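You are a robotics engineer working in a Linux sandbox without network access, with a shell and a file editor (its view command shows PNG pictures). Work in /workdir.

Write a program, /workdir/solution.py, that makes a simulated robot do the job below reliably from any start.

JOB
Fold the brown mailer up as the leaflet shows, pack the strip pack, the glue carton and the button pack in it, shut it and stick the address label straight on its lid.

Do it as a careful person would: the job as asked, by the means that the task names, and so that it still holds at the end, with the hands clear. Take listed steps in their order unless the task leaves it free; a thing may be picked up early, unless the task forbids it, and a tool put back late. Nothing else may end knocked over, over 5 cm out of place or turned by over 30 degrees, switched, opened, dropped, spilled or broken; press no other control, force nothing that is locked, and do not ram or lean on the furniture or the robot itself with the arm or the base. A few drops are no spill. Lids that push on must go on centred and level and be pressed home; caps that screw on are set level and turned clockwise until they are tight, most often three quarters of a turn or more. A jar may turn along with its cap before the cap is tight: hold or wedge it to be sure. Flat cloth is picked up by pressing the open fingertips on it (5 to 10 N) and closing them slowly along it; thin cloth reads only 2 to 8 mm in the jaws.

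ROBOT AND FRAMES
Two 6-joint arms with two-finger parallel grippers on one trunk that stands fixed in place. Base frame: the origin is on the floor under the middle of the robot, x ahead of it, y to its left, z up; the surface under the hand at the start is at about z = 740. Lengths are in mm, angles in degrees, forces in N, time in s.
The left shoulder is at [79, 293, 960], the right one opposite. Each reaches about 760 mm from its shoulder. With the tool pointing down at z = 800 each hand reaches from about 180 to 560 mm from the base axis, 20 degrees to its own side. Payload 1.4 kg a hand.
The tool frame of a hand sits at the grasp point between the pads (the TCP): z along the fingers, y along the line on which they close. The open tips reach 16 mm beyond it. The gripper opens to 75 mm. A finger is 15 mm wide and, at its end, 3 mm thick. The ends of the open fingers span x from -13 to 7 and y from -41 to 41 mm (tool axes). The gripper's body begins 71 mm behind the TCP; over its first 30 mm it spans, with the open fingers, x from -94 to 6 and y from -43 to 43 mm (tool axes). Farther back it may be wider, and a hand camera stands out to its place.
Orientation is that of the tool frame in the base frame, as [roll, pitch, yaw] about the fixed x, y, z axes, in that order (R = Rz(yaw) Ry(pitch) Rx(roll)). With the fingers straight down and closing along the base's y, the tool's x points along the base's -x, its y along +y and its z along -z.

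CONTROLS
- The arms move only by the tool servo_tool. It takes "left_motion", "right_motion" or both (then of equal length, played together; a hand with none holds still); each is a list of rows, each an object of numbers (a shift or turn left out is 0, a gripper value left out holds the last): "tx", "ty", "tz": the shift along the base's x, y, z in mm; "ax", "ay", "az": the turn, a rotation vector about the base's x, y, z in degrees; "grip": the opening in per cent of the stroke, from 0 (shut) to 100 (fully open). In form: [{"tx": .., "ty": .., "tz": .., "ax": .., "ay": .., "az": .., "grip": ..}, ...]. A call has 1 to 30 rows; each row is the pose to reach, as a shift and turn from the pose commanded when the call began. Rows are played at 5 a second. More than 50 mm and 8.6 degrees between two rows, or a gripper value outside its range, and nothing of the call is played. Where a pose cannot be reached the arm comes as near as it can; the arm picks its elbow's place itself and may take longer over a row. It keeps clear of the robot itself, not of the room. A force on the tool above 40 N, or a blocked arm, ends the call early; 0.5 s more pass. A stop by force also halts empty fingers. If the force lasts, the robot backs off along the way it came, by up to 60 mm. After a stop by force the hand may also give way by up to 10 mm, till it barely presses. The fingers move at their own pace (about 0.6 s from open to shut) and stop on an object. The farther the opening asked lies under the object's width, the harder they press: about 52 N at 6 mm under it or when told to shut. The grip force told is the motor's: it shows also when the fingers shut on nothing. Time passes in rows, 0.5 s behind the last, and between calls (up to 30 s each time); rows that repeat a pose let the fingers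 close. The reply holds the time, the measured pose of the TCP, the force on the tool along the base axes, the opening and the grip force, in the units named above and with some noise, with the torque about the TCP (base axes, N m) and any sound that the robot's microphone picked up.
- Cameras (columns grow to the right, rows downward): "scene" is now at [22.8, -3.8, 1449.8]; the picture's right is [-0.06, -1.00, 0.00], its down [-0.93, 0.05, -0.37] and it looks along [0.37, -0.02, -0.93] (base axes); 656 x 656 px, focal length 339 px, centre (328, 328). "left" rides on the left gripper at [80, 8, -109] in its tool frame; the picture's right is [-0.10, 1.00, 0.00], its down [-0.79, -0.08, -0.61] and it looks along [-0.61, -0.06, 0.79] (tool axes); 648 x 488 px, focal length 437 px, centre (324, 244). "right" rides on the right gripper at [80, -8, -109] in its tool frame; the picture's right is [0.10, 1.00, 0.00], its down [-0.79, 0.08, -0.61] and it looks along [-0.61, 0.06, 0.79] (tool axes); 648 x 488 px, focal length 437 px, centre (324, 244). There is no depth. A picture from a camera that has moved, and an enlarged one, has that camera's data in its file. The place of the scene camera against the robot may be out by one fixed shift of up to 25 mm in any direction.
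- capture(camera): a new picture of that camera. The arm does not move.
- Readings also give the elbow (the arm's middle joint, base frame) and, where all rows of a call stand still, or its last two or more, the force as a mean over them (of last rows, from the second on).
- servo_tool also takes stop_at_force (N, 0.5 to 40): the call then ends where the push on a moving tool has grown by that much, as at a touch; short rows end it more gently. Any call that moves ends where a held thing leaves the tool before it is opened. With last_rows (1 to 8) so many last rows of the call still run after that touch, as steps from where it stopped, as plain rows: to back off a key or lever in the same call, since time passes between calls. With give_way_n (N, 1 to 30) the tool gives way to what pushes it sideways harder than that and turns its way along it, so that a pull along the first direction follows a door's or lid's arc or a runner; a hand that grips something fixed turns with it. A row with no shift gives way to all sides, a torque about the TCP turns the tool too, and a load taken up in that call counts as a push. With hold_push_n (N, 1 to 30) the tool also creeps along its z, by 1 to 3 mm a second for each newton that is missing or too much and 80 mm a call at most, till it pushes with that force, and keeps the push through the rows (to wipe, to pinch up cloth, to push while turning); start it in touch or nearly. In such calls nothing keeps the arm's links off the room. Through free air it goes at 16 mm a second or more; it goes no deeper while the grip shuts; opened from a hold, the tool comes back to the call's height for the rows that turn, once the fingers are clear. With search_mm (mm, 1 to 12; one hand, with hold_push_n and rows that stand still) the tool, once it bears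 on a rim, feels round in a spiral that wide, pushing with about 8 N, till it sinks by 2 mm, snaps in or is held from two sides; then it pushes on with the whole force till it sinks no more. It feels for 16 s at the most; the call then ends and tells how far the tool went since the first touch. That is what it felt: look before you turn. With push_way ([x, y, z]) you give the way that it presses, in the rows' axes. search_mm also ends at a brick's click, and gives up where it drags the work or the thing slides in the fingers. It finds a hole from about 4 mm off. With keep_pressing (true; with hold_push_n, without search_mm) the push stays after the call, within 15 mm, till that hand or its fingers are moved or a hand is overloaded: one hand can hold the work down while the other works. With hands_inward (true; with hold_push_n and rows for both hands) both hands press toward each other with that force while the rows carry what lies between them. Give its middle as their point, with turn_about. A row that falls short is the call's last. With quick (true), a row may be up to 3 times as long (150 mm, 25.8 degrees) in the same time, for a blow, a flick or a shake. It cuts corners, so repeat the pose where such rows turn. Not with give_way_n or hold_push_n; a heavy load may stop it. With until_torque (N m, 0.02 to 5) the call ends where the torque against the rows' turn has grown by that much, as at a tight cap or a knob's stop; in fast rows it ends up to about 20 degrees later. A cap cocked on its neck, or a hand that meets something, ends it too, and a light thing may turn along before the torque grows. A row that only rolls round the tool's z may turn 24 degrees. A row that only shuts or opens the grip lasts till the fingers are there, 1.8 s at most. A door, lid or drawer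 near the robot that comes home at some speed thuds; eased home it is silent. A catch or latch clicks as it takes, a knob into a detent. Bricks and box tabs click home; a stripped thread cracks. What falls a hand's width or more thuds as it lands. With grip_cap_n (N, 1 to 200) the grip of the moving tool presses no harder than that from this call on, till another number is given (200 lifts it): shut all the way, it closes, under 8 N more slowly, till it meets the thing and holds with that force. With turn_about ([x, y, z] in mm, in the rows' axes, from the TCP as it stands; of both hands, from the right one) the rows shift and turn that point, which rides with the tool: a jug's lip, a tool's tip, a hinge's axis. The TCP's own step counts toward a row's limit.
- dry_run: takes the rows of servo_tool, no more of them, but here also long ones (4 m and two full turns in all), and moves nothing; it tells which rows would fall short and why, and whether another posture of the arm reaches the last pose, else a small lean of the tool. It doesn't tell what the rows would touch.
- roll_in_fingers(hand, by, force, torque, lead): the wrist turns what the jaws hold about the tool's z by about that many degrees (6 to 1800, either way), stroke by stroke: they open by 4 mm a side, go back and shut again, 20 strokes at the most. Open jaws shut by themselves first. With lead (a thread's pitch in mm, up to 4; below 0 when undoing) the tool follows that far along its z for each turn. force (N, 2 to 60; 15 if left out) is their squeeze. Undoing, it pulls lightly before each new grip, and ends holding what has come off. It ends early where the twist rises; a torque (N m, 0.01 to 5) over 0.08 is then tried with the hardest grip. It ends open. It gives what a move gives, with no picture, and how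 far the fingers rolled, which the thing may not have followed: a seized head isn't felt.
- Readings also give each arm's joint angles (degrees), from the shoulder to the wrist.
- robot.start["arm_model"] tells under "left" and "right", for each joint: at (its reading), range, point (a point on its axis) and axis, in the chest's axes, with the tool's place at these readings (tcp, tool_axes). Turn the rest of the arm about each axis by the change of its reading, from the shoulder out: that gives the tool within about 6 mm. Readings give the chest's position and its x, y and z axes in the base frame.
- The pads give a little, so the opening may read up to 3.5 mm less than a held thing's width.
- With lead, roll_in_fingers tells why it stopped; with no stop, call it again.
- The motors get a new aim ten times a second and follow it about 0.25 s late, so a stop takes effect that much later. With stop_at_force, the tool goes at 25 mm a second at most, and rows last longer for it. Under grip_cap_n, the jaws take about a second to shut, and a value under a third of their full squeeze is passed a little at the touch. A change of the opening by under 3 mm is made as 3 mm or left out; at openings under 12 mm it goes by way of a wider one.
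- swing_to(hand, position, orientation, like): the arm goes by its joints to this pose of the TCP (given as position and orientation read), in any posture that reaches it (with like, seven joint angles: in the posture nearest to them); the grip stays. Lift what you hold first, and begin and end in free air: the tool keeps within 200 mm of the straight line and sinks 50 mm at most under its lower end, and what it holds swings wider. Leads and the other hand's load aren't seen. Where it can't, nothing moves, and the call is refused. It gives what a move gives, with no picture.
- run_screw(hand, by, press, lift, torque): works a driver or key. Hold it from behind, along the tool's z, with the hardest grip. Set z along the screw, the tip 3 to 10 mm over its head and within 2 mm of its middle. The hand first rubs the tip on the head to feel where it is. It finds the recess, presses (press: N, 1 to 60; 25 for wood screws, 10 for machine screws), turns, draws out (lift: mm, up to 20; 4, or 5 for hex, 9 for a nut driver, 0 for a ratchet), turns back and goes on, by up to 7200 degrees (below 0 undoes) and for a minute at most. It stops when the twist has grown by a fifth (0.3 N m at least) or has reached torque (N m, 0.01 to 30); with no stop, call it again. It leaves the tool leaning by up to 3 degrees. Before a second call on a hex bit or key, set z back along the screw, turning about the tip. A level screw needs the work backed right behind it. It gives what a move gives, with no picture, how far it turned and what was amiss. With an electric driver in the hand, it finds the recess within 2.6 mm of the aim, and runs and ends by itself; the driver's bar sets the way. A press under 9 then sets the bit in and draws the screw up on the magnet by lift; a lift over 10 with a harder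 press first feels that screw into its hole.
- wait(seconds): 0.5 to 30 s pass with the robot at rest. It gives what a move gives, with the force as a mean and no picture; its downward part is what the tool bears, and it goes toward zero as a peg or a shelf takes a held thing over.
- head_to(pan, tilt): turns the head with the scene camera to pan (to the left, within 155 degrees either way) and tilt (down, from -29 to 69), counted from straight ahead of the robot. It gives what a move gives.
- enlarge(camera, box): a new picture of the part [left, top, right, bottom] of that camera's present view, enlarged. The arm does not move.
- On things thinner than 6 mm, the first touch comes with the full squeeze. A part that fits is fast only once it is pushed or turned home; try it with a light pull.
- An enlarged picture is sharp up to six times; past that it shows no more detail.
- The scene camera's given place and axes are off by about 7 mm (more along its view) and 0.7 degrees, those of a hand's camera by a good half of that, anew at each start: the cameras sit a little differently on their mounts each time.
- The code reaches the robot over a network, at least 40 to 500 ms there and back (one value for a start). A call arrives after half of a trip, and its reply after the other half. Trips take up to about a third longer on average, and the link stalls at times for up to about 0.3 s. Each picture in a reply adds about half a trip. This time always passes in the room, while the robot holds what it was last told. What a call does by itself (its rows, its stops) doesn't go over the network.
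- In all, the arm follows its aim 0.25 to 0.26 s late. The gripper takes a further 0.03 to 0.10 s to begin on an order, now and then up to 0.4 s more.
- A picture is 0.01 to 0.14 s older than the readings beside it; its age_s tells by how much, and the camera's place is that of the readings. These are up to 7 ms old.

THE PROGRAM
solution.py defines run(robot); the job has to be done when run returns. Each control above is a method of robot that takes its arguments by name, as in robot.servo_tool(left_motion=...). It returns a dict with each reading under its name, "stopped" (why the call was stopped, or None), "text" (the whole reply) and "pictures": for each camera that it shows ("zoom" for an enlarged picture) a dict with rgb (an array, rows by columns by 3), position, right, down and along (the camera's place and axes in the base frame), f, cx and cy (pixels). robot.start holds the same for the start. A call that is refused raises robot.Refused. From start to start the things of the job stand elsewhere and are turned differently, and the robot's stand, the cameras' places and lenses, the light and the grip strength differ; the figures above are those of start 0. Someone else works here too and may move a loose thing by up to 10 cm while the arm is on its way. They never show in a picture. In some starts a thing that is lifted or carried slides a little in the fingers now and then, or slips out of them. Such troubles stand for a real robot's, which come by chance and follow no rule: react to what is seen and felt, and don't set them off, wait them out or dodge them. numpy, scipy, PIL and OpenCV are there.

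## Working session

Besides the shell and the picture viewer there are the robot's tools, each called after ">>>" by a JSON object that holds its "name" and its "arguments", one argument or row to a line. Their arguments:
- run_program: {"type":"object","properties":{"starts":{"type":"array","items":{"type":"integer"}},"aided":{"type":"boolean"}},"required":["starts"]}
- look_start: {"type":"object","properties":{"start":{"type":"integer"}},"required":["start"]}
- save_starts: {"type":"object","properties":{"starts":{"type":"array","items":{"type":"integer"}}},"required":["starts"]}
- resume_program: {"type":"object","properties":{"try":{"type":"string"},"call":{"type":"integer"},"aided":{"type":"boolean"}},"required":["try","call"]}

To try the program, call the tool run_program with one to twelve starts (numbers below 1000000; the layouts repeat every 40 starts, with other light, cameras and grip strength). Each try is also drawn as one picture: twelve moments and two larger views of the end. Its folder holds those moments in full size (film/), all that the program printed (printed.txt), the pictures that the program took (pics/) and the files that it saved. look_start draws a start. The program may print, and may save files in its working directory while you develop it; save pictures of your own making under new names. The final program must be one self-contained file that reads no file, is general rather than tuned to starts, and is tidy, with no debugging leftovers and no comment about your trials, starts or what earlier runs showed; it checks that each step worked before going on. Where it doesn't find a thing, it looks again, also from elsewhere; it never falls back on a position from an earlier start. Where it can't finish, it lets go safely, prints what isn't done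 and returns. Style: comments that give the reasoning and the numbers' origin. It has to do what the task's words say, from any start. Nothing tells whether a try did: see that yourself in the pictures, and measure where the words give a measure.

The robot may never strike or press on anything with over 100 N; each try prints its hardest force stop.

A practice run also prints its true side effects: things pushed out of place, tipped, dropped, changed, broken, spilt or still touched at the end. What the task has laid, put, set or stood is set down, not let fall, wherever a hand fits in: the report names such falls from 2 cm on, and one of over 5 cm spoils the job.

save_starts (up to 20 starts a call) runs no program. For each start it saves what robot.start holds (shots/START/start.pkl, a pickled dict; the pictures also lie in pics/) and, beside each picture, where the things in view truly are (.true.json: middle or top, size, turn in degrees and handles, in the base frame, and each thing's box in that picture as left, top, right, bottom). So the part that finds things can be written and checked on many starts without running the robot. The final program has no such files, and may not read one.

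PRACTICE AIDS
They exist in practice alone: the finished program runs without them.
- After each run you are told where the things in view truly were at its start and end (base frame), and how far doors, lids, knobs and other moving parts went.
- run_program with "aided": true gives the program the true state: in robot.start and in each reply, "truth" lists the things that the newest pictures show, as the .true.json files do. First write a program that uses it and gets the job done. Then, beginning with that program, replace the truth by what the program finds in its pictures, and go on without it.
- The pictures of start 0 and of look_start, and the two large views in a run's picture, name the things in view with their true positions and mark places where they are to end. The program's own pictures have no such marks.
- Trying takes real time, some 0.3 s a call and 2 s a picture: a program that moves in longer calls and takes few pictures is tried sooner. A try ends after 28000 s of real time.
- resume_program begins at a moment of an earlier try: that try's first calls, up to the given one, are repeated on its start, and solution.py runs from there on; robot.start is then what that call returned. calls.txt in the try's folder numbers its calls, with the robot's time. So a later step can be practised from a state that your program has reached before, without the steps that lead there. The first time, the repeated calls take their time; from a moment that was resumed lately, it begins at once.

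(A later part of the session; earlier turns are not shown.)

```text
truly, at the end (base frame, mm): brown mailer middle [415.0, -8.0, 741.0], turned -69.0 degrees; button pack middle [409.0, -66.0, 751.0], turned 22.0 degrees; address label middle [415.0, -27.0, 814.0], turned -69.0 degrees; label feeder middle [411.0, -310.0, 777.0], turned -70.0 degrees; order picking board middle [478.0, 484.0, 744.0], turned 113.0 degrees; brown mailer left wall top middle [378.0, 90.0, 815.0], turned to 87.1 degrees (shut 90.0, open 0.0); brown mailer right front ear middle [418.0, -120.0, 777.0], turned to 89.6 degrees (shut 90.0, open 0.0); brown mailer right wall top middle [452.0, -107.0, 815.0], turned to 89.4 degrees (shut 90.0, open 0.0); brown mailer left outer wall middle [377.0, 93.0, 778.0], turned to 89.6 degrees (shut 90.0, open 0.0); brown mailer left inner wall middle [380.0, 87.0, 779.0], turned to 92.3 degrees (shut 90.0, open 0.0); brown mailer left lid wing middle [384.0, 79.0, 785.0], turned to 99.0 degrees (shut 90.0, open 0.0); brown mailer left front ear middle [344.0, 77.0, 777.0], turned to 89.6 degrees (shut 90.0, open 0.0); brown mailer right outer wall middle [453.0, -110.0, 778.0], turned to 89.6 degrees (shut 90.0, open 0.0); brown mailer right inner wall middle [451.0, -103.0, 779.0], turned to 90.1 degrees (shut 90.0, open 0.0); brown mailer right lid wing middle [450.0, -96.0, 785.0], turned to 95.0 degrees (shut 90.0, open 0.0); brown mailer front wall middle [353.0, -32.0, 778.0], turned to 89.4 degrees (shut 90.0, open 0.0)
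truly, parts that move: brown mailer front wall turns from 90 (shut) to 0 (open) degrees: 0 at the start, 0 to 121.4 on the way, 89.4 at the end; brown mailer right front ear turns from 90 (shut) to 0 (open) degrees: -0 at the start, -1 to 171.2 on the way, 89.6 at the end; brown mailer right outer wall turns from 90 (shut) to 0 (open) degrees: 0 at the start, -2 to 90.4 on the way, 89.6 at the end; brown mailer left front ear turns from 90 (shut) to 0 (open) degrees: -0 at the start, -0 to 161.3 on the way, 89.6 at the end; brown mailer back wall turns from 90 (shut) to 0 (open) degrees: -0 at the start, -0 to 145.5 on the way, 90.6 at the end; brown mailer left outer wall turns from 90 (shut) to 0 (open) degrees: 0 at the start, -1.1 to 90.4 on the way, 89.6 at the end; brown mailer right wall top turns from 90 (shut) to 0 (open) degrees: 0 at the start, -0.1 to 99.7 on the way, 89.4 at the end; brown mailer right back ear turns from 90 (shut) to 0 (open) degrees: 0 at the start, -21.9 to 158.5 on the way, 89.6 at the end
label [ -8.3 -16.2] -0.26590088178414567
label [ -8.3 -16.2] -0.2513102682207355
ALL DONE
cpu 277 mem 233

start 74: the program ran to its end; ended at 2158 s after 950 calls; force stops 1, the hardest at 40 N; side effects: none; picture: runs/109_start74/film.png
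truly, at the start (base frame, mm): brown mailer middle [305.0, 181.0, 741.0], turned -92.0 degrees; strip pack middle [539.0, 593.0, 757.0], turned -13.0 degrees; brown mailer inside top [309.0, 181.0, 743.0], turned -92.0 degrees; glue carton middle [522.0, 520.0, 757.0], turned -13.0 degrees; button pack middle [506.0, 447.0, 757.0], turned -13.0 degrees; address label middle [403.0, -254.0, 815.0], turned -97.0 degrees; brown mailer right outer wall middle [301.0, 36.0, 741.0], turned to 0.0 degrees (shut 90.0, open 0.0); brown mailer right wall top middle [300.0, -4.0, 741.0], turned to 0.0 degrees (shut 90.0, open 0.0); brown mailer right front ear middle [200.0, 49.0, 741.0], turned to -0.0 degrees (shut 90.0, open 0.0); brown mailer right inner wall middle [299.0, -43.0, 741.0], turned to 0.0 degrees (shut 90.0, open 0.0); brown mailer right back ear middle [403.0, 43.0, 741.0], turned to 0.0 degrees (shut 90.0, open 0.0); brown mailer front wall middle [202.0, 184.0, 741.0], turned to 0.0 degrees (shut 90.0, open 0.0); brown mailer left inner wall middle [312.0, 405.0, 741.0], turned to 0.0 degrees (shut 90.0, open 0.0); brown mailer left wall top middle [310.0, 366.0, 741.0], turned to 0.0 degrees (shut 90.0, open 0.0); brown mailer left outer wall middle [309.0, 326.0, 741.0], turned to 0.0 degrees (shut 90.0, open 0.0); brown mailer left front ear middle [207.0, 319.0, 741.0], turned to -0.0 degrees (shut 90.0, open 0.0)
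truly, at the end (base frame, mm): brown mailer middle [444.0, 25.0, 741.0], turned -67.0 degrees; button pack middle [447.0, -32.0, 751.0], turned 23.0 degrees; address label middle [443.0, -1.0, 814.0], turned -68.0 degrees; label feeder middle [436.0, -259.0, 777.0], turned -97.0 degrees; brown mailer left wall top middle [403.0, 121.0, 815.0], turned to 84.5 degrees (shut 90.0, open 0.0); order picking board middle [523.0, 520.0, 744.0], turned -13.0 degrees; brown mailer left outer wall middle [402.0, 124.0, 778.0], turned to 89.7 degrees (shut 90.0, open 0.0); brown mailer left inner wall middle [404.0, 118.0, 779.0], turned to 94.9 degrees (shut 90.0, open 0.0); brown mailer left front ear middle [369.0, 107.0, 777.0], turned to 89.6 degrees (shut 90.0, open 0.0); brown mailer left lid wing middle [410.0, 109.0, 785.0], turned to 102.6 degrees (shut 90.0, open 0.0); brown mailer right front ear middle [452.0, -87.0, 777.0], turned to 89.6 degrees (shut 90.0, open 0.0); brown mailer right wall top middle [486.0, -72.0, 815.0], turned to 87.5 degrees (shut 90.0, open 0.0); brown mailer right outer wall middle [487.0, -75.0, 778.0], turned to 89.6 degrees (shut 90.0, open 0.0); brown mailer right inner wall middle [484.0, -69.0, 779.0], turned to 91.9 degrees (shut 90.0, open 0.0); brown mailer right lid wing middle [482.0, -61.0, 785.0], turned to 98.2 degrees (shut 90.0, open 0.0); brown mailer lid middle [445.0, 25.0, 812.0], turned to 91.5 degrees (shut 90.0, open 0.0)
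truly, parts that move: brown mailer right outer wall turns from 90 (shut) to 0 (open) degrees: 0 at the start, -2.2 to 90.3 on the way, 89.6 at the end; brown mailer right wall top turns from 90 (shut) to 0 (open) degrees: 0 at the start, -0.4 to 99.2 on the way, 87.5 at the end; brown mailer right front ear turns from 90 (shut) to 0 (open) degrees: -0 at the start, -1 to 156.7 on the way, 89.6 at the end; brown mailer right inner wall turns from 90 (shut) to 0 (open) degrees: 0 at the start, -0.3 to 110.7 on the way, 91.9 at the end; brown mailer right back ear turns from 90 (shut) to 0 (open) degrees: 0 at the start, -20.6 to 157.3 on the way, 89.6 at the end; brown mailer front wall turns from 90 (shut) to 0 (open) degrees: 0 at the start, 0 to 123.7 on the way, 89.3 at the end; brown mailer left inner wall turns from 90 (shut) to 0 (open) degrees: 0 at the start, -0.4 to 109.6 on the way, 94.9 at the end; brown mailer left wall top turns from 90 (shut) to 0 (open) degrees: 0 at the start, -0.7 to 89.7 on the way, 84.5 at the end
Folding back: the wing is not between the fingers
Packing the button pack: the button pack is not between the fingers
Shutting the lid: the lid does not come down
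label [-13.4 -22.7] -1.2608102281699947
label [-12.8 -22.7] -1.203384278340201
ALL DONE
cpu 344 mem 242

start 75: the program ran to its end; ended at 1816 s after 768 calls; force stops 0; side effects: none; picture: runs/109_start75/film.png
truly, at the start (base frame, mm): brown mailer middle [391.0, 54.0, 741.0], turned -104.0 degrees; strip pack middle [389.0, 428.0, 757.0], turned 128.0 degrees; brown mailer inside top [395.0, 53.0, 743.0], turned -104.0 degrees; glue carton middle [448.0, 474.0, 757.0], turned 128.0 degrees; button pack middle [507.0, 520.0, 757.0], turned 128.0 degrees; address label middle [473.0, -317.0, 815.0], turned -85.0 degrees; label feeder middle [506.0, -314.0, 777.0], turned -85.0 degrees; brown mailer right inner wall middle [337.0, -164.0, 741.0], turned to 0.0 degrees (shut 90.0, open 0.0); brown mailer right wall top middle [347.0, -126.0, 741.0], turned to 0.0 degrees (shut 90.0, open 0.0); order picking board middle [448.0, 474.0, 744.0], turned 128.0 degrees; brown mailer right outer wall middle [356.0, -87.0, 741.0], turned to 0.0 degrees (shut 90.0, open 0.0); brown mailer right back ear middle [457.0, -102.0, 741.0], turned to 0.0 degrees (shut 90.0, open 0.0); brown mailer right front ear middle [260.0, -53.0, 741.0], turned to -0.0 degrees (shut 90.0, open 0.0); brown mailer left front ear middle [325.0, 210.0, 741.0], turned to -0.0 degrees (shut 90.0, open 0.0); brown mailer right lid wing middle [560.0, -117.0, 741.0], turned to 0.0 degrees (shut 90.0, open 0.0); brown mailer left inner wall middle [446.0, 271.0, 741.0], turned to 0.0 degrees (shut 90.0, open 0.0)
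truly, at the end (base frame, mm): brown mailer middle [426.0, -15.0, 741.0], turned -70.0 degrees; button pack middle [426.0, -71.0, 751.0], turned -161.0 degrees; address label middle [426.0, -38.0, 814.0], turned -71.0 degrees; order picking board middle [449.0, 474.0, 744.0], turned 128.0 degrees; label feeder middle [506.0, -314.0, 777.0], turned -85.0 degrees; brown mailer right front ear middle [427.0, -126.0, 777.0], turned to 89.6 degrees (shut 90.0, open 0.0); brown mailer right wall top middle [461.0, -114.0, 814.0], turned to 91.8 degrees (shut 90.0, open 0.0); brown mailer left wall top middle [391.0, 84.0, 815.0], turned to 88.0 degrees (shut 90.0, open 0.0); brown mailer right outer wall middle [463.0, -117.0, 778.0], turned to 89.6 degrees (shut 90.0, open 0.0); brown mailer right inner wall middle [460.0, -110.0, 778.0], turned to 87.6 degrees (shut 90.0, open 0.0); brown mailer right lid wing middle [458.0, -100.0, 785.0], turned to 102.5 degrees (shut 90.0, open 0.0); brown mailer left outer wall middle [390.0, 88.0, 778.0], turned to 89.6 degrees (shut 90.0, open 0.0); brown mailer left inner wall middle [392.0, 81.0, 779.0], turned to 91.4 degrees (shut 90.0, open 0.0); brown mailer left front ear middle [356.0, 72.0, 777.0], turned to 89.6 degrees (shut 90.0, open 0.0); brown mailer left lid wing middle [396.0, 73.0, 785.0], turned to 99.3 degrees (shut 90.0, open 0.0); brown mailer front wall middle [363.0, -37.0, 778.0], turned to 89.4 degrees (shut 90.0, open 0.0)
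truly, parts that move: brown mailer right inner wall turns from 90 (shut) to 0 (open) degrees: 0 at the start, -0.8 to 107.1 on the way, 87.6 at the end; brown mailer right wall top turns from 90 (shut) to 0 (open) degrees: 0 at the start, -1.1 to 99.5 on the way, 91.8 at the end; brown mailer right outer wall turns from 90 (shut) to 0 (open) degrees: 0 at the start, -3.2 to 90.3 on the way, 89.6 at the end; brown mailer right back ear turns from 90 (shut) to 0 (open) degrees: 0 at the start, -8.4 to 156.2 on the way, 89.6 at the end; brown mailer right front ear turns from 90 (shut) to 0 (open) degrees: -0 at the start, -1 to 163.1 on the way, 89.6 at the end; brown mailer left front ear turns from 90 (shut) to 0 (open) degrees: -0 at the start, -0.1 to 158.2 on the way, 89.6 at the end; brown mailer right lid wing turns from 90 (shut) to 0 (open) degrees: 0 at the start, 0 to 172 on the way, 102.5 at the end; brown mailer left inner wall turns from 90 (shut) to 0 (open) degrees: 0 at the start, -0.8 to 109.7 on the way, 91.4 at the end
label [-10.1 -21.8] -0.7547510672746716
label [ -9.8 -21.9] -0.7284636433252929
ALL DONE
cpu 297 mem 248

start 77: the program ran to its end; ended at 1554 s after 638 calls; force stops 0; side effects: none; picture: runs/109_start77/film.png
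truly, at the start (base frame, mm): brown mailer middle [417.0, 116.0, 741.0], turned -90.0 degrees; strip pack middle [642.0, 369.0, 757.0], turned 179.0 degrees; brown mailer inside top [421.0, 116.0, 743.0], turned -90.0 degrees; glue carton middle [643.0, 444.0, 757.0], turned 179.0 degrees; button pack middle [645.0, 519.0, 757.0], turned 179.0 degrees; address label middle [464.0, -287.0, 815.0], turned -86.0 degrees; brown mailer right front ear middle [316.0, -19.0, 741.0], turned to -0.0 degrees (shut 90.0, open 0.0); brown mailer right outer wall middle [418.0, -29.0, 741.0], turned to 0.0 degrees (shut 90.0, open 0.0); brown mailer right wall top middle [418.0, -69.0, 741.0], turned to 0.0 degrees (shut 90.0, open 0.0); brown mailer right inner wall middle [419.0, -108.0, 741.0], turned to 0.0 degrees (shut 90.0, open 0.0); brown mailer front wall middle [314.0, 116.0, 741.0], turned to 0.0 degrees (shut 90.0, open 0.0); brown mailer right back ear middle [520.0, -18.0, 741.0], turned to 0.0 degrees (shut 90.0, open 0.0); brown mailer back wall middle [520.0, 117.0, 741.0], turned to -0.0 degrees (shut 90.0, open 0.0); brown mailer left front ear middle [314.0, 251.0, 741.0], turned to -0.0 degrees (shut 90.0, open 0.0); brown mailer left inner wall middle [415.0, 340.0, 741.0], turned to 0.0 degrees (shut 90.0, open 0.0); label feeder middle [497.0, -285.0, 777.0], turned -86.0 degrees
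truly, at the end (base frame, mm): brown mailer middle [441.0, -3.0, 741.0], turned -93.0 degrees; strip pack middle [480.0, -4.0, 751.0], turned 92.0 degrees; brown mailer inside top [445.0, -3.0, 743.0], turned -93.0 degrees; glue carton middle [425.0, 32.0, 758.0], turned 91.0 degrees; button pack middle [645.0, 519.0, 757.0], turned 179.0 degrees; address label middle [464.0, -287.0, 815.0], turned -86.0 degrees; label feeder middle [497.0, -285.0, 777.0], turned -86.0 degrees; brown mailer right lid wing middle [505.0, -130.0, 880.0], turned to -1.1 degrees (shut 90.0, open 0.0); brown mailer right wall top middle [436.0, -108.0, 815.0], turned to 81.0 degrees (shut 90.0, open 0.0); brown mailer right front ear middle [400.0, -106.0, 777.0], turned to 89.6 degrees (shut 90.0, open 0.0); brown mailer right outer wall middle [436.0, -111.0, 778.0], turned to 89.7 degrees (shut 90.0, open 0.0); brown mailer left lid wing middle [515.0, 119.0, 880.0], turned to 1.2 degrees (shut 90.0, open 0.0); brown mailer left wall top middle [446.0, 102.0, 815.0], turned to 88.8 degrees (shut 90.0, open 0.0); brown mailer right inner wall middle [437.0, -104.0, 780.0], turned to 98.4 degrees (shut 90.0, open 0.0); brown mailer left front ear middle [409.0, 104.0, 777.0], turned to 89.6 degrees (shut 90.0, open 0.0); brown mailer left outer wall middle [446.0, 106.0, 778.0], turned to 89.6 degrees (shut 90.0, open 0.0)
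truly, parts that move: brown mailer right front ear turns from 90 (shut) to 0 (open) degrees: -0 at the start, -0.3 to 160.9 on the way, 89.6 at the end; brown mailer right outer wall turns from 90 (shut) to 0 (open) degrees: 0 at the start, -4.4 to 90.3 on the way, 89.7 at the end; brown mailer right wall top turns from 90 (shut) to 0 (open) degrees: 0 at the start, -1.3 to 99.4 on the way, 81 at the end; brown mailer right inner wall turns from 90 (shut) to 0 (open) degrees: 0 at the start, -1 to 100 on the way, 98.4 at the end; brown mailer front wall turns from 90 (shut) to 0 (open) degrees: 0 at the start, 0 to 119 on the way, 89.4 at the end; brown mailer right back ear turns from 90 (shut) to 0 (open) degrees: 0 at the start, -20.5 to 160.1 on the way, 89.6 at the end; brown mailer back wall turns from 90 (shut) to 0 (open) degrees: -0 at the start, -0 to 145 on the way, 88.7 at the end; brown mailer left front ear turns from 90 (shut) to 0 (open) degrees: -0 at the start, -0 to 155.1 on the way, 89.6 at the end
Packing the glue carton: the glue carton is not between the fingers
Packing the glue carton: the glue carton is not between the fingers
Packing the glue carton: the glue carton is not between the fingers
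FAILED Failed('Packing the glue carton did not work') [2487, 2327, 2283, 459]
cpu 250 mem 222

start 79: the simulator could not run this start; take another

start 110: the program ran to its end; ended at 1799 s after 738 calls; force stops 0; side effects: none; picture: runs/109_start110/film.png
truly, at the start (base frame, mm): brown mailer middle [302.0, -17.0, 741.0], turned -106.0 degrees; strip pack middle [661.0, 310.0, 757.0], turned -103.0 degrees; brown mailer inside top [306.0, -18.0, 743.0], turned -106.0 degrees; glue carton middle [589.0, 327.0, 757.0], turned -103.0 degrees; button pack middle [516.0, 345.0, 757.0], turned -103.0 degrees; address label middle [385.0, -436.0, 815.0], turned -95.0 degrees; brown mailer front wall middle [204.0, 12.0, 741.0], turned to 0.0 degrees (shut 90.0, open 0.0); brown mailer right outer wall middle [261.0, -156.0, 741.0], turned to 0.0 degrees (shut 90.0, open 0.0); brown mailer right front ear middle [166.0, -118.0, 741.0], turned to -0.0 degrees (shut 90.0, open 0.0); brown mailer back wall middle [401.0, -46.0, 741.0], turned to -0.0 degrees (shut 90.0, open 0.0); brown mailer right wall top middle [250.0, -194.0, 741.0], turned to 0.0 degrees (shut 90.0, open 0.0); brown mailer right back ear middle [361.0, -175.0, 741.0], turned to 0.0 degrees (shut 90.0, open 0.0); brown mailer left outer wall middle [343.0, 122.0, 741.0], turned to 0.0 degrees (shut 90.0, open 0.0); brown mailer right inner wall middle [239.0, -232.0, 741.0], turned to 0.0 degrees (shut 90.0, open 0.0); brown mailer left front ear middle [243.0, 142.0, 741.0], turned to -0.0 degrees (shut 90.0, open 0.0); brown mailer left back ear middle [438.0, 84.0, 741.0], turned to 0.0 degrees (shut 90.0, open 0.0)
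truly, at the end (base frame, mm): brown mailer middle [432.0, -25.0, 741.0], turned -71.0 degrees; button pack middle [429.0, -83.0, 751.0], turned -159.0 degrees; address label middle [432.0, -43.0, 814.0], turned -71.0 degrees; brown mailer front wall middle [369.0, -47.0, 778.0], turned to 89.3 degrees (shut 90.0, open 0.0); brown mailer tuck flap middle [372.0, -46.0, 777.0], turned to 88.6 degrees (shut 90.0, open 0.0); brown mailer lid middle [432.0, -25.0, 812.0], turned to 91.1 degrees (shut 90.0, open 0.0); brown mailer right wall top middle [467.0, -125.0, 815.0], turned to 88.8 degrees (shut 90.0, open 0.0); brown mailer right front ear middle [432.0, -137.0, 777.0], turned to 89.6 degrees (shut 90.0, open 0.0); brown mailer right lid wing middle [463.0, -112.0, 785.0], turned to 99.6 degrees (shut 90.0, open 0.0); brown mailer right inner wall middle [465.0, -121.0, 779.0], turned to 90.6 degrees (shut 90.0, open 0.0); brown mailer right outer wall middle [468.0, -128.0, 778.0], turned to 89.6 degrees (shut 90.0, open 0.0); brown mailer left wall top middle [397.0, 74.0, 815.0], turned to 85.7 degrees (shut 90.0, open 0.0); brown mailer left front ear middle [362.0, 62.0, 777.0], turned to 89.6 degrees (shut 90.0, open 0.0); brown mailer left lid wing middle [402.0, 61.0, 785.0], turned to 102.4 degrees (shut 90.0, open 0.0); brown mailer left inner wall middle [398.0, 70.0, 779.0], turned to 93.8 degrees (shut 90.0, open 0.0); brown mailer left outer wall middle [396.0, 77.0, 778.0], turned to 89.6 degrees (shut 90.0, open 0.0)
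truly, parts that move: brown mailer front wall turns from 90 (shut) to 0 (open) degrees: 0 at the start, 0 to 124 on the way, 89.3 at the end; brown mailer right outer wall turns from 90 (shut) to 0 (open) degrees: 0 at the start, -1.8 to 90.4 on the way, 89.6 at the end; brown mailer right front ear turns from 90 (shut) to 0 (open) degrees: -0 at the start, -0.4 to 170.1 on the way, 89.6 at the end; brown mailer back wall turns from 90 (shut) to 0 (open) degrees: -0 at the start, -0 to 145.5 on the way, 91 at the end; brown mailer right wall top turns from 90 (shut) to 0 (open) degrees: 0 at the start, -0.3 to 99.4 on the way, 88.8 at the end; brown mailer right back ear turns from 90 (shut) to 0 (open) degrees: 0 at the start, -9.6 to 162.3 on the way, 89.6 at the end; brown mailer left outer wall turns from 90 (shut) to 0 (open) degrees: 0 at the start, -0.1 to 90.4 on the way, 89.6 at the end; brown mailer right inner wall turns from 90 (shut) to 0 (open) degrees: 0 at the start, -0.4 to 107.7 on the way, 90.6 at the end
FAILED Refused('the controller broke the call off; the robot may have moved') [2487, 2351, 2286, 2276, 2257, 618, 614, 2413, 478, 2420, 492, 67, 53]
cpu 288 mem 258

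start 93: the program ran to its end; ended at 1779 s after 698 calls; force stops 1, the hardest at 40 N; side effects: none; picture: runs/109_start93/film.png
truly, at the start (base frame, mm): brown mailer middle [408.0, 42.0, 741.0], turned -74.0 degrees; strip pack middle [374.0, 445.0, 757.0], turned 59.0 degrees; brown mailer inside top [411.0, 43.0, 743.0], turned -74.0 degrees; glue carton middle [438.0, 406.0, 757.0], turned 59.0 degrees; button pack middle [502.0, 368.0, 757.0], turned 59.0 degrees; address label middle [409.0, -347.0, 815.0], turned -83.0 degrees; brown mailer left inner wall middle [347.0, 257.0, 741.0], turned to 0.0 degrees (shut 90.0, open 0.0); brown mailer left wall top middle [357.0, 220.0, 741.0], turned to 0.0 degrees (shut 90.0, open 0.0); label feeder middle [441.0, -344.0, 777.0], turned -83.0 degrees; brown mailer left outer wall middle [368.0, 181.0, 741.0], turned to 0.0 degrees (shut 90.0, open 0.0); order picking board middle [438.0, 406.0, 744.0], turned 59.0 degrees; brown mailer left back ear middle [469.0, 199.0, 741.0], turned to 0.0 degrees (shut 90.0, open 0.0); brown mailer left front ear middle [273.0, 144.0, 741.0], turned to -0.0 degrees (shut 90.0, open 0.0); brown mailer left lid wing middle [571.0, 217.0, 741.0], turned to 0.0 degrees (shut 90.0, open 0.0); brown mailer right inner wall middle [469.0, -174.0, 741.0], turned to 0.0 degrees (shut 90.0, open 0.0); brown mailer right front ear middle [346.0, -116.0, 741.0], turned to -0.0 degrees (shut 90.0, open 0.0)
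truly, at the end (base frame, mm): brown mailer middle [443.0, -28.0, 741.0], turned -75.0 degrees; button pack middle [433.0, -86.0, 751.0], turned 14.0 degrees; address label middle [447.0, -47.0, 814.0], turned -75.0 degrees; label feeder middle [441.0, -344.0, 777.0], turned -84.0 degrees; order picking board middle [439.0, 406.0, 744.0], turned 59.0 degrees; brown mailer right front ear middle [434.0, -139.0, 777.0], turned to 89.6 degrees (shut 90.0, open 0.0); brown mailer right wall top middle [470.0, -130.0, 815.0], turned to 88.6 degrees (shut 90.0, open 0.0); brown mailer right outer wall middle [471.0, -133.0, 778.0], turned to 89.6 degrees (shut 90.0, open 0.0); brown mailer right inner wall middle [469.0, -126.0, 779.0], turned to 90.8 degrees (shut 90.0, open 0.0); brown mailer right lid wing middle [468.0, -117.0, 785.0], turned to 100.1 degrees (shut 90.0, open 0.0); brown mailer left wall top middle [417.0, 74.0, 815.0], turned to 88.5 degrees (shut 90.0, open 0.0); brown mailer left outer wall middle [416.0, 77.0, 778.0], turned to 89.6 degrees (shut 90.0, open 0.0); brown mailer left front ear middle [381.0, 65.0, 777.0], turned to 89.6 degrees (shut 90.0, open 0.0); brown mailer left inner wall middle [418.0, 70.0, 779.0], turned to 90.9 degrees (shut 90.0, open 0.0); brown mailer left lid wing middle [421.0, 62.0, 785.0], turned to 100.1 degrees (shut 90.0, open 0.0); brown mailer front wall middle [379.0, -45.0, 778.0], turned to 89.4 degrees (shut 90.0, open 0.0)
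truly, parts that move: brown mailer left inner wall turns from 90 (shut) to 0 (open) degrees: 0 at the start, -0.7 to 108.7 on the way, 90.9 at the end; brown mailer left wall top turns from 90 (shut) to 0 (open) degrees: 0 at the start, -1.3 to 97.7 on the way, 88.5 at the end; brown mailer left outer wall turns from 90 (shut) to 0 (open) degrees: 0 at the start, -1.1 to 90.4 on the way, 89.6 at the end; brown mailer left back ear turns from 90 (shut) to 0 (open) degrees: 0 at the start, -21.1 to 152.6 on the way, 89.6 at the end; brown mailer left front ear turns from 90 (shut) to 0 (open) degrees: -0 at the start, -0 to 159.8 on the way, 89.6 at the end; brown mailer left lid wing turns from 90 (shut) to 0 (open) degrees: 0 at the start, -15 to 172 on the way, 100.1 at the end; brown mailer right inner wall turns from 90 (shut) to 0 (open) degrees: 0 at the start, -0.1 to 111.6 on the way, 90.8 at the end; brown mailer right front ear turns from 90 (shut) to 0 (open) degrees: -0 at the start, -1.1 to 160.2 on the way, 89.6 at the end
label [ -3.3 -18.6] 0.41409931612254997
label [ -3.2 -18.5] 0.3890971867240624
ALL DONE
cpu 269 mem 247
```

```bash
cd /workdir && wc -l src/*.py && cat mk.sh && cat dev/f1.py && cat src/x_dev.py && cat ed.py
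```

```text
   175 src/a_geom.py
   192 src/b_arm.py
   263 src/c_rig.py
   313 src/d_see.py
   220 src/d_track.py
   512 src/e_fold.py
   292 src/f_pack.py
   264 src/h_plan.py
   142 src/k_job.py
   112 src/x_dev.py
  2485 total
cd /workdir; cat src/[a-w]_*.py src/x_dev.py dev/$1.py > solution.py
def trial(robot):
    job=Job(robot); job.start(); job.fold(); job.pack(); job.close(); job.stick_label(); told(job,'address label'); print('ALL DONE')
TRIES=4


# ================= development hooks (not part of the final program)
import pickle, os, re
JOB=[None]; WALL0=time.time(); WALL=4500
np.set_printoptions(precision=1,suppress=True,linewidth=200)
TN={'front wall':'front','back wall':'back','lid':'lid','tuck flap':'tuck'}
for _s,_n in ((1,'left'),(-1,'right')):
    for _a,_b in (('front ear','front ear'),('back ear','back ear'),('lid wing','wing'),('outer wall','outer'),('wall top','top'),('inner wall','inner')): TN[_n+' '+_a]=(_b,_s)
def short(k): return k if isinstance(k,str) else 'LR'[k[1]<0]+''.join(w[:1 if ' ' in k[0] else 3] for w in k[0].split())
def truth_state(truth):
    d={t['name'].replace('brown mailer','').strip():t for t in truth or []}; ang={TN[k]:t['now'] for k,t in d.items() if k in TN}
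    A=[];B=[]
    if '' in d: A.append((0,0)); B.append(d['']['centre'][:2])
    for k,t in d.items():
        if k in TN and PANELS[TN[k]][0]=='floor': A.append(PANELS[TN[k]][1]); B.append(t['pivot'][:2])
    if len(A)<2: return None,ang,d
    A=np.array(A,float)@[1,1j]; B=np.array(B,float)@[1,1j]; r=np.sum((B-B.mean())*np.conj(A-A.mean())); r/=abs(r); c=B.mean()-r*A.mean()
    return flat(c.real,c.imag,np.degrees(np.angle(r))),ang,d
def tell(job,label='',side=None,off=(2,0,16)):
    if type(job.robot).__name__ in('Fake','NoneType'): return
    M,ang,d=truth_state(job.reading.get('truth')); last=job.__dict__.setdefault('told',{}); s=''
    if side: s=str(job.box[:3,:3].T@(carry(job.actual(side),off)-carry(job.pose(side),off)))
    if job.holder: s+=' F%.0f'%norm(job.reading[job.arms[job.holder[0]].name+'_force'])
    if M is not None:
        p=np.r_[M[:2,3],yaw_of(M),d.get('',{}).get('tilt',0)]
        if np.abs(p-last.get('p',1e3)).max()>1: s+=' box'+str(p); last['p']=p
    for k,a in ang.items():
        if abs(a-last.get(k,0))>1.5: s+=' %s=%.0f'%(short(k),a); last[k]=a
    TELL.append('%.0f %s %s'%(job.reading['t'],label,s))
STATES={}; BIG={}
def keep(job):
    JOB[0]=job
    if 't' in job.reading:
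        st={k:v for k,v in job.__dict__.items() if k not in('robot','reading','overview','obstacles') and not callable(v)}
        big=(job.__dict__.get('overview'),dict(job.obstacles)); key=(id(big[0]),*[id(v) for v in big[1].values()]); BIG.setdefault(key,big)
        STATES[job.reading['t']]=(pickle.dumps(st),BIG[key])
def _play(self,*a,_p=Rig.play,**k):
    "play" in self.__dict__ or keep(self)
    try: return _p(self,*a,**k)
    finally:
        "play" in self.__dict__ or keep(self)
Rig.play=_play
def _send(self,goals,_s=Rig.send,**k):
    od={s:sum(a.ordered) for s,a in self.arms.items()}
    if time.time()-WALL0>WALL and type(self.robot).__name__!='Fake': raise RuntimeError('wall time')
    try: return _s(self,goals,**k)
    finally:
        note_truth(self)
        if 'left_force' in self.reading: self.devi=[(od[s]-a.joints(self.reading)).round().astype(int).tolist() for s,a in self.arms.items()]+[np.round(self.reading[a.name+'_force']).astype(int).tolist() for a in self.arms.values()]
        for l in self.reading.get('text','').split('\n'):
            if re.search('sound|heard|click|thud|left the tool|short by|stopped|Stopped',l): TELL.append('  !! %s %s'%(self.reading['t'],l[:330 if 'short by' in l else 110]))
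Rig.send=_send
def back(robot,run,t=None,cls=None):
    import glob
    S=pickle.load(open(glob.glob('/workdir/runs/%s*/states.pkl'%run)[0],'rb')); t=robot.start['t'] if type(robot).__name__!='Fake' else t or max(S)
    k=max(x for x in S if x<t+.6); assert t-k<2.5 or type(robot).__name__=="Fake",(k,t)
    cls=cls or Job; job=cls.__new__(cls); job.__dict__.update(pickle.loads(S[k][0])); job.overview,job.obstacles=S[k][1][0],dict(S[k][1][1]); job.robot=robot; job.reading=robot.start; [setattr(a,'ordered',(a.ordered,0)) for a in job.arms.values() if not isinstance(a.ordered,tuple)]; [setattr(a,'side',s) for s,a in job.arms.items()]; job.told={}; JOB[0]=job; return job
import sys as _sys
for _c in [v for v in list(globals().values()) if isinstance(v,type) and v.__module__==__name__]:
    _c.__module__='sol'
_m=type(_sys)('sol'); _m.__dict__.update(globals()); _sys.modules['sol']=_m
def run(robot):
    import traceback
    try: trial(robot)
    except Exception as e:
        print('FAILED',repr(e),[f.lineno for f in traceback.extract_tb(e.__traceback__)][1:])
        if 'stopped' in repr(e): print(JOB[0].reading['stopped'],[l for l in JOB[0].reading['text'].split('\n') if not re.match(r'(left|right)_(pos|ori|ft|el|gr|fin)|chest|head|t:',l)])
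    if JOB[0]: keep(JOB[0])
    pickle.dump(STATES,open('states.pkl','wb')); open('tell.txt','w').write('\n'.join(TELL)); print('cpu %.0f mem %d'%(time.process_time(),__import__('resource').getrusage(0).ru_maxrss/1024))
def thing(job,name):
    for t in job.reading.get('truth') or []:
        if t['name']==name: return t
def told(job,name):
    t=thing(job,name); print('   ',name,t and (t['centre'],t['size'],t['yaw'],t.get('tilt'),t.get('foot_top_z')))
def zoom(job,point,half=45):
    if type(job.robot).__name__ in('Fake','NoneType'): return
    p=job.__dict__.get('scene') or job.robot.capture(camera='scene')['pictures']['scene']; job.scene={k:v for k,v in p.items() if k!='rgb'}
    c=np.array([p['right'],p['down'],p['along']])@(np.array(point)-p['position']); u,v=c[:2]/c[2]*p['f']+[p['cx'],p['cy']]
    job.reading=dict(job.reading,truth=job.robot.enlarge(camera='scene',box=[int(u-half),int(v-half),int(u+half),int(v+half)]).get('truth'))
LOOKS=[]; TELL=[]
def note_truth(job):
    M,ang,d=truth_state(job.reading.get('truth')); T=job.__dict__.setdefault('true',dict(M=None,angles={},when={}))
    T['angles'].update(ang); T['when'].update({k:job.reading['t'] for k in ang})
    if M is None and '' in d:
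        N=flat(*d['']['centre'][:2],d['']['yaw']+90)
        if T['M'] is None or rows_needed(T['M'],N,2.5,1.2)>1: M=N
    if M is not None: T['M']=M; T['tilt']=d.get('',{}).get('tilt',0)
def dev_trouble(job): print('   ',job.reading['t'],(job.reading.get('stopped') or '')[:75],job.__dict__.get('devi'),[l[:150] for l in job.reading.get('text','').split('\n') if 'short' in l][:1])
def _print(*a,_p=print,**k):
    TELL.append(' '.join(map(str,a))); str(a[0]).startswith(('   ','==')) or _p(*a,**k)
print=_print
def checked_look(job,*creases,_l=Watcher.look):
    if type(job.robot).__name__ in('Fake','NoneType'): return
    got=[]; rb=job.robot; pics=[]; before=(job.box,dict(job.angles)); seen=job.seen
    class R:
        def enlarge(s,**k): got.append(rb.enlarge(**k)); return got[-1]
    def picture(**k): pics.append(Eyes.picture(job,**k)); return pics[-1]
    job.robot=R(); job.picture=picture
    try: _l(job,*creases)
    finally:
        job.robot=rb; del job.picture; shot=got[-1]['pictures']['zoom']; p=pics[-1]
        job.reading=dict(job.reading,truth=got[-1].get('truth')); note_truth(job); M,ang=job.true['M'],job.true['angles']; s=''
        if M is not None:
            if not hasattr(job,'offset'): job.offset=job.box@inv(M)
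            d=inv(job.offset@M)@job.box
            if rows_needed(np.eye(4),d,4,1.5)>1: s+=' OFF'+str(np.r_[d[:2,3],yaw_of(d)])
            s+=''.join(' %s:%.0f/%.0f'%(short(k),job.angles[k],a) for k,a in ang.items() if abs(a-job.angles[k])>8 and job.reading['t']-job.true['when'][k]<1 and k[0] not in('top','inner'))
        with open('looks.pks','ab') as f: pickle.dump(dict(t=job.reading['t'],creases=creases,before=before,seen=seen,locked=job.locked,box=job.box,angles=dict(job.angles),true=job.true,pose=p.pose,clear=cv2.imencode('.png',(255*p.clear).astype('u1'))[1],
            shot=dict(shot,rgb=cv2.imencode('.jpg',shot['rgb'],[1,97])[1]),card=job.cards[None]),f)
    print('   %.0f'%job.reading['t'],np.r_[job.box[:2,3],yaw_of(job.box)].round(),' '.join('%s=%.0f'%(short(k),a) for k,a in job.angles.items() if abs(a-seen.get(k,0))>4 or k in creases),s,'mis%s'%np.round(1000*np.array(job.misfit)) if max(job.misfit)>.01 else '')
Watcher.look=checked_look
def sub(p,a,b,n=1):
    p='/workdir/src/'+p; s=open(p).read(); assert a in s,(p,a); open(p,'w').write(s.replace(a,b) if n==0 else s.replace(a,b,n))
def cut(p,a,b,new):
    p='/workdir/src/'+p; s=open(p).read(); i=s.index(a); j=s.index(b,i+1) if b else len(s); open(p,'w').write(s[:i]+new+s[j:])
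```

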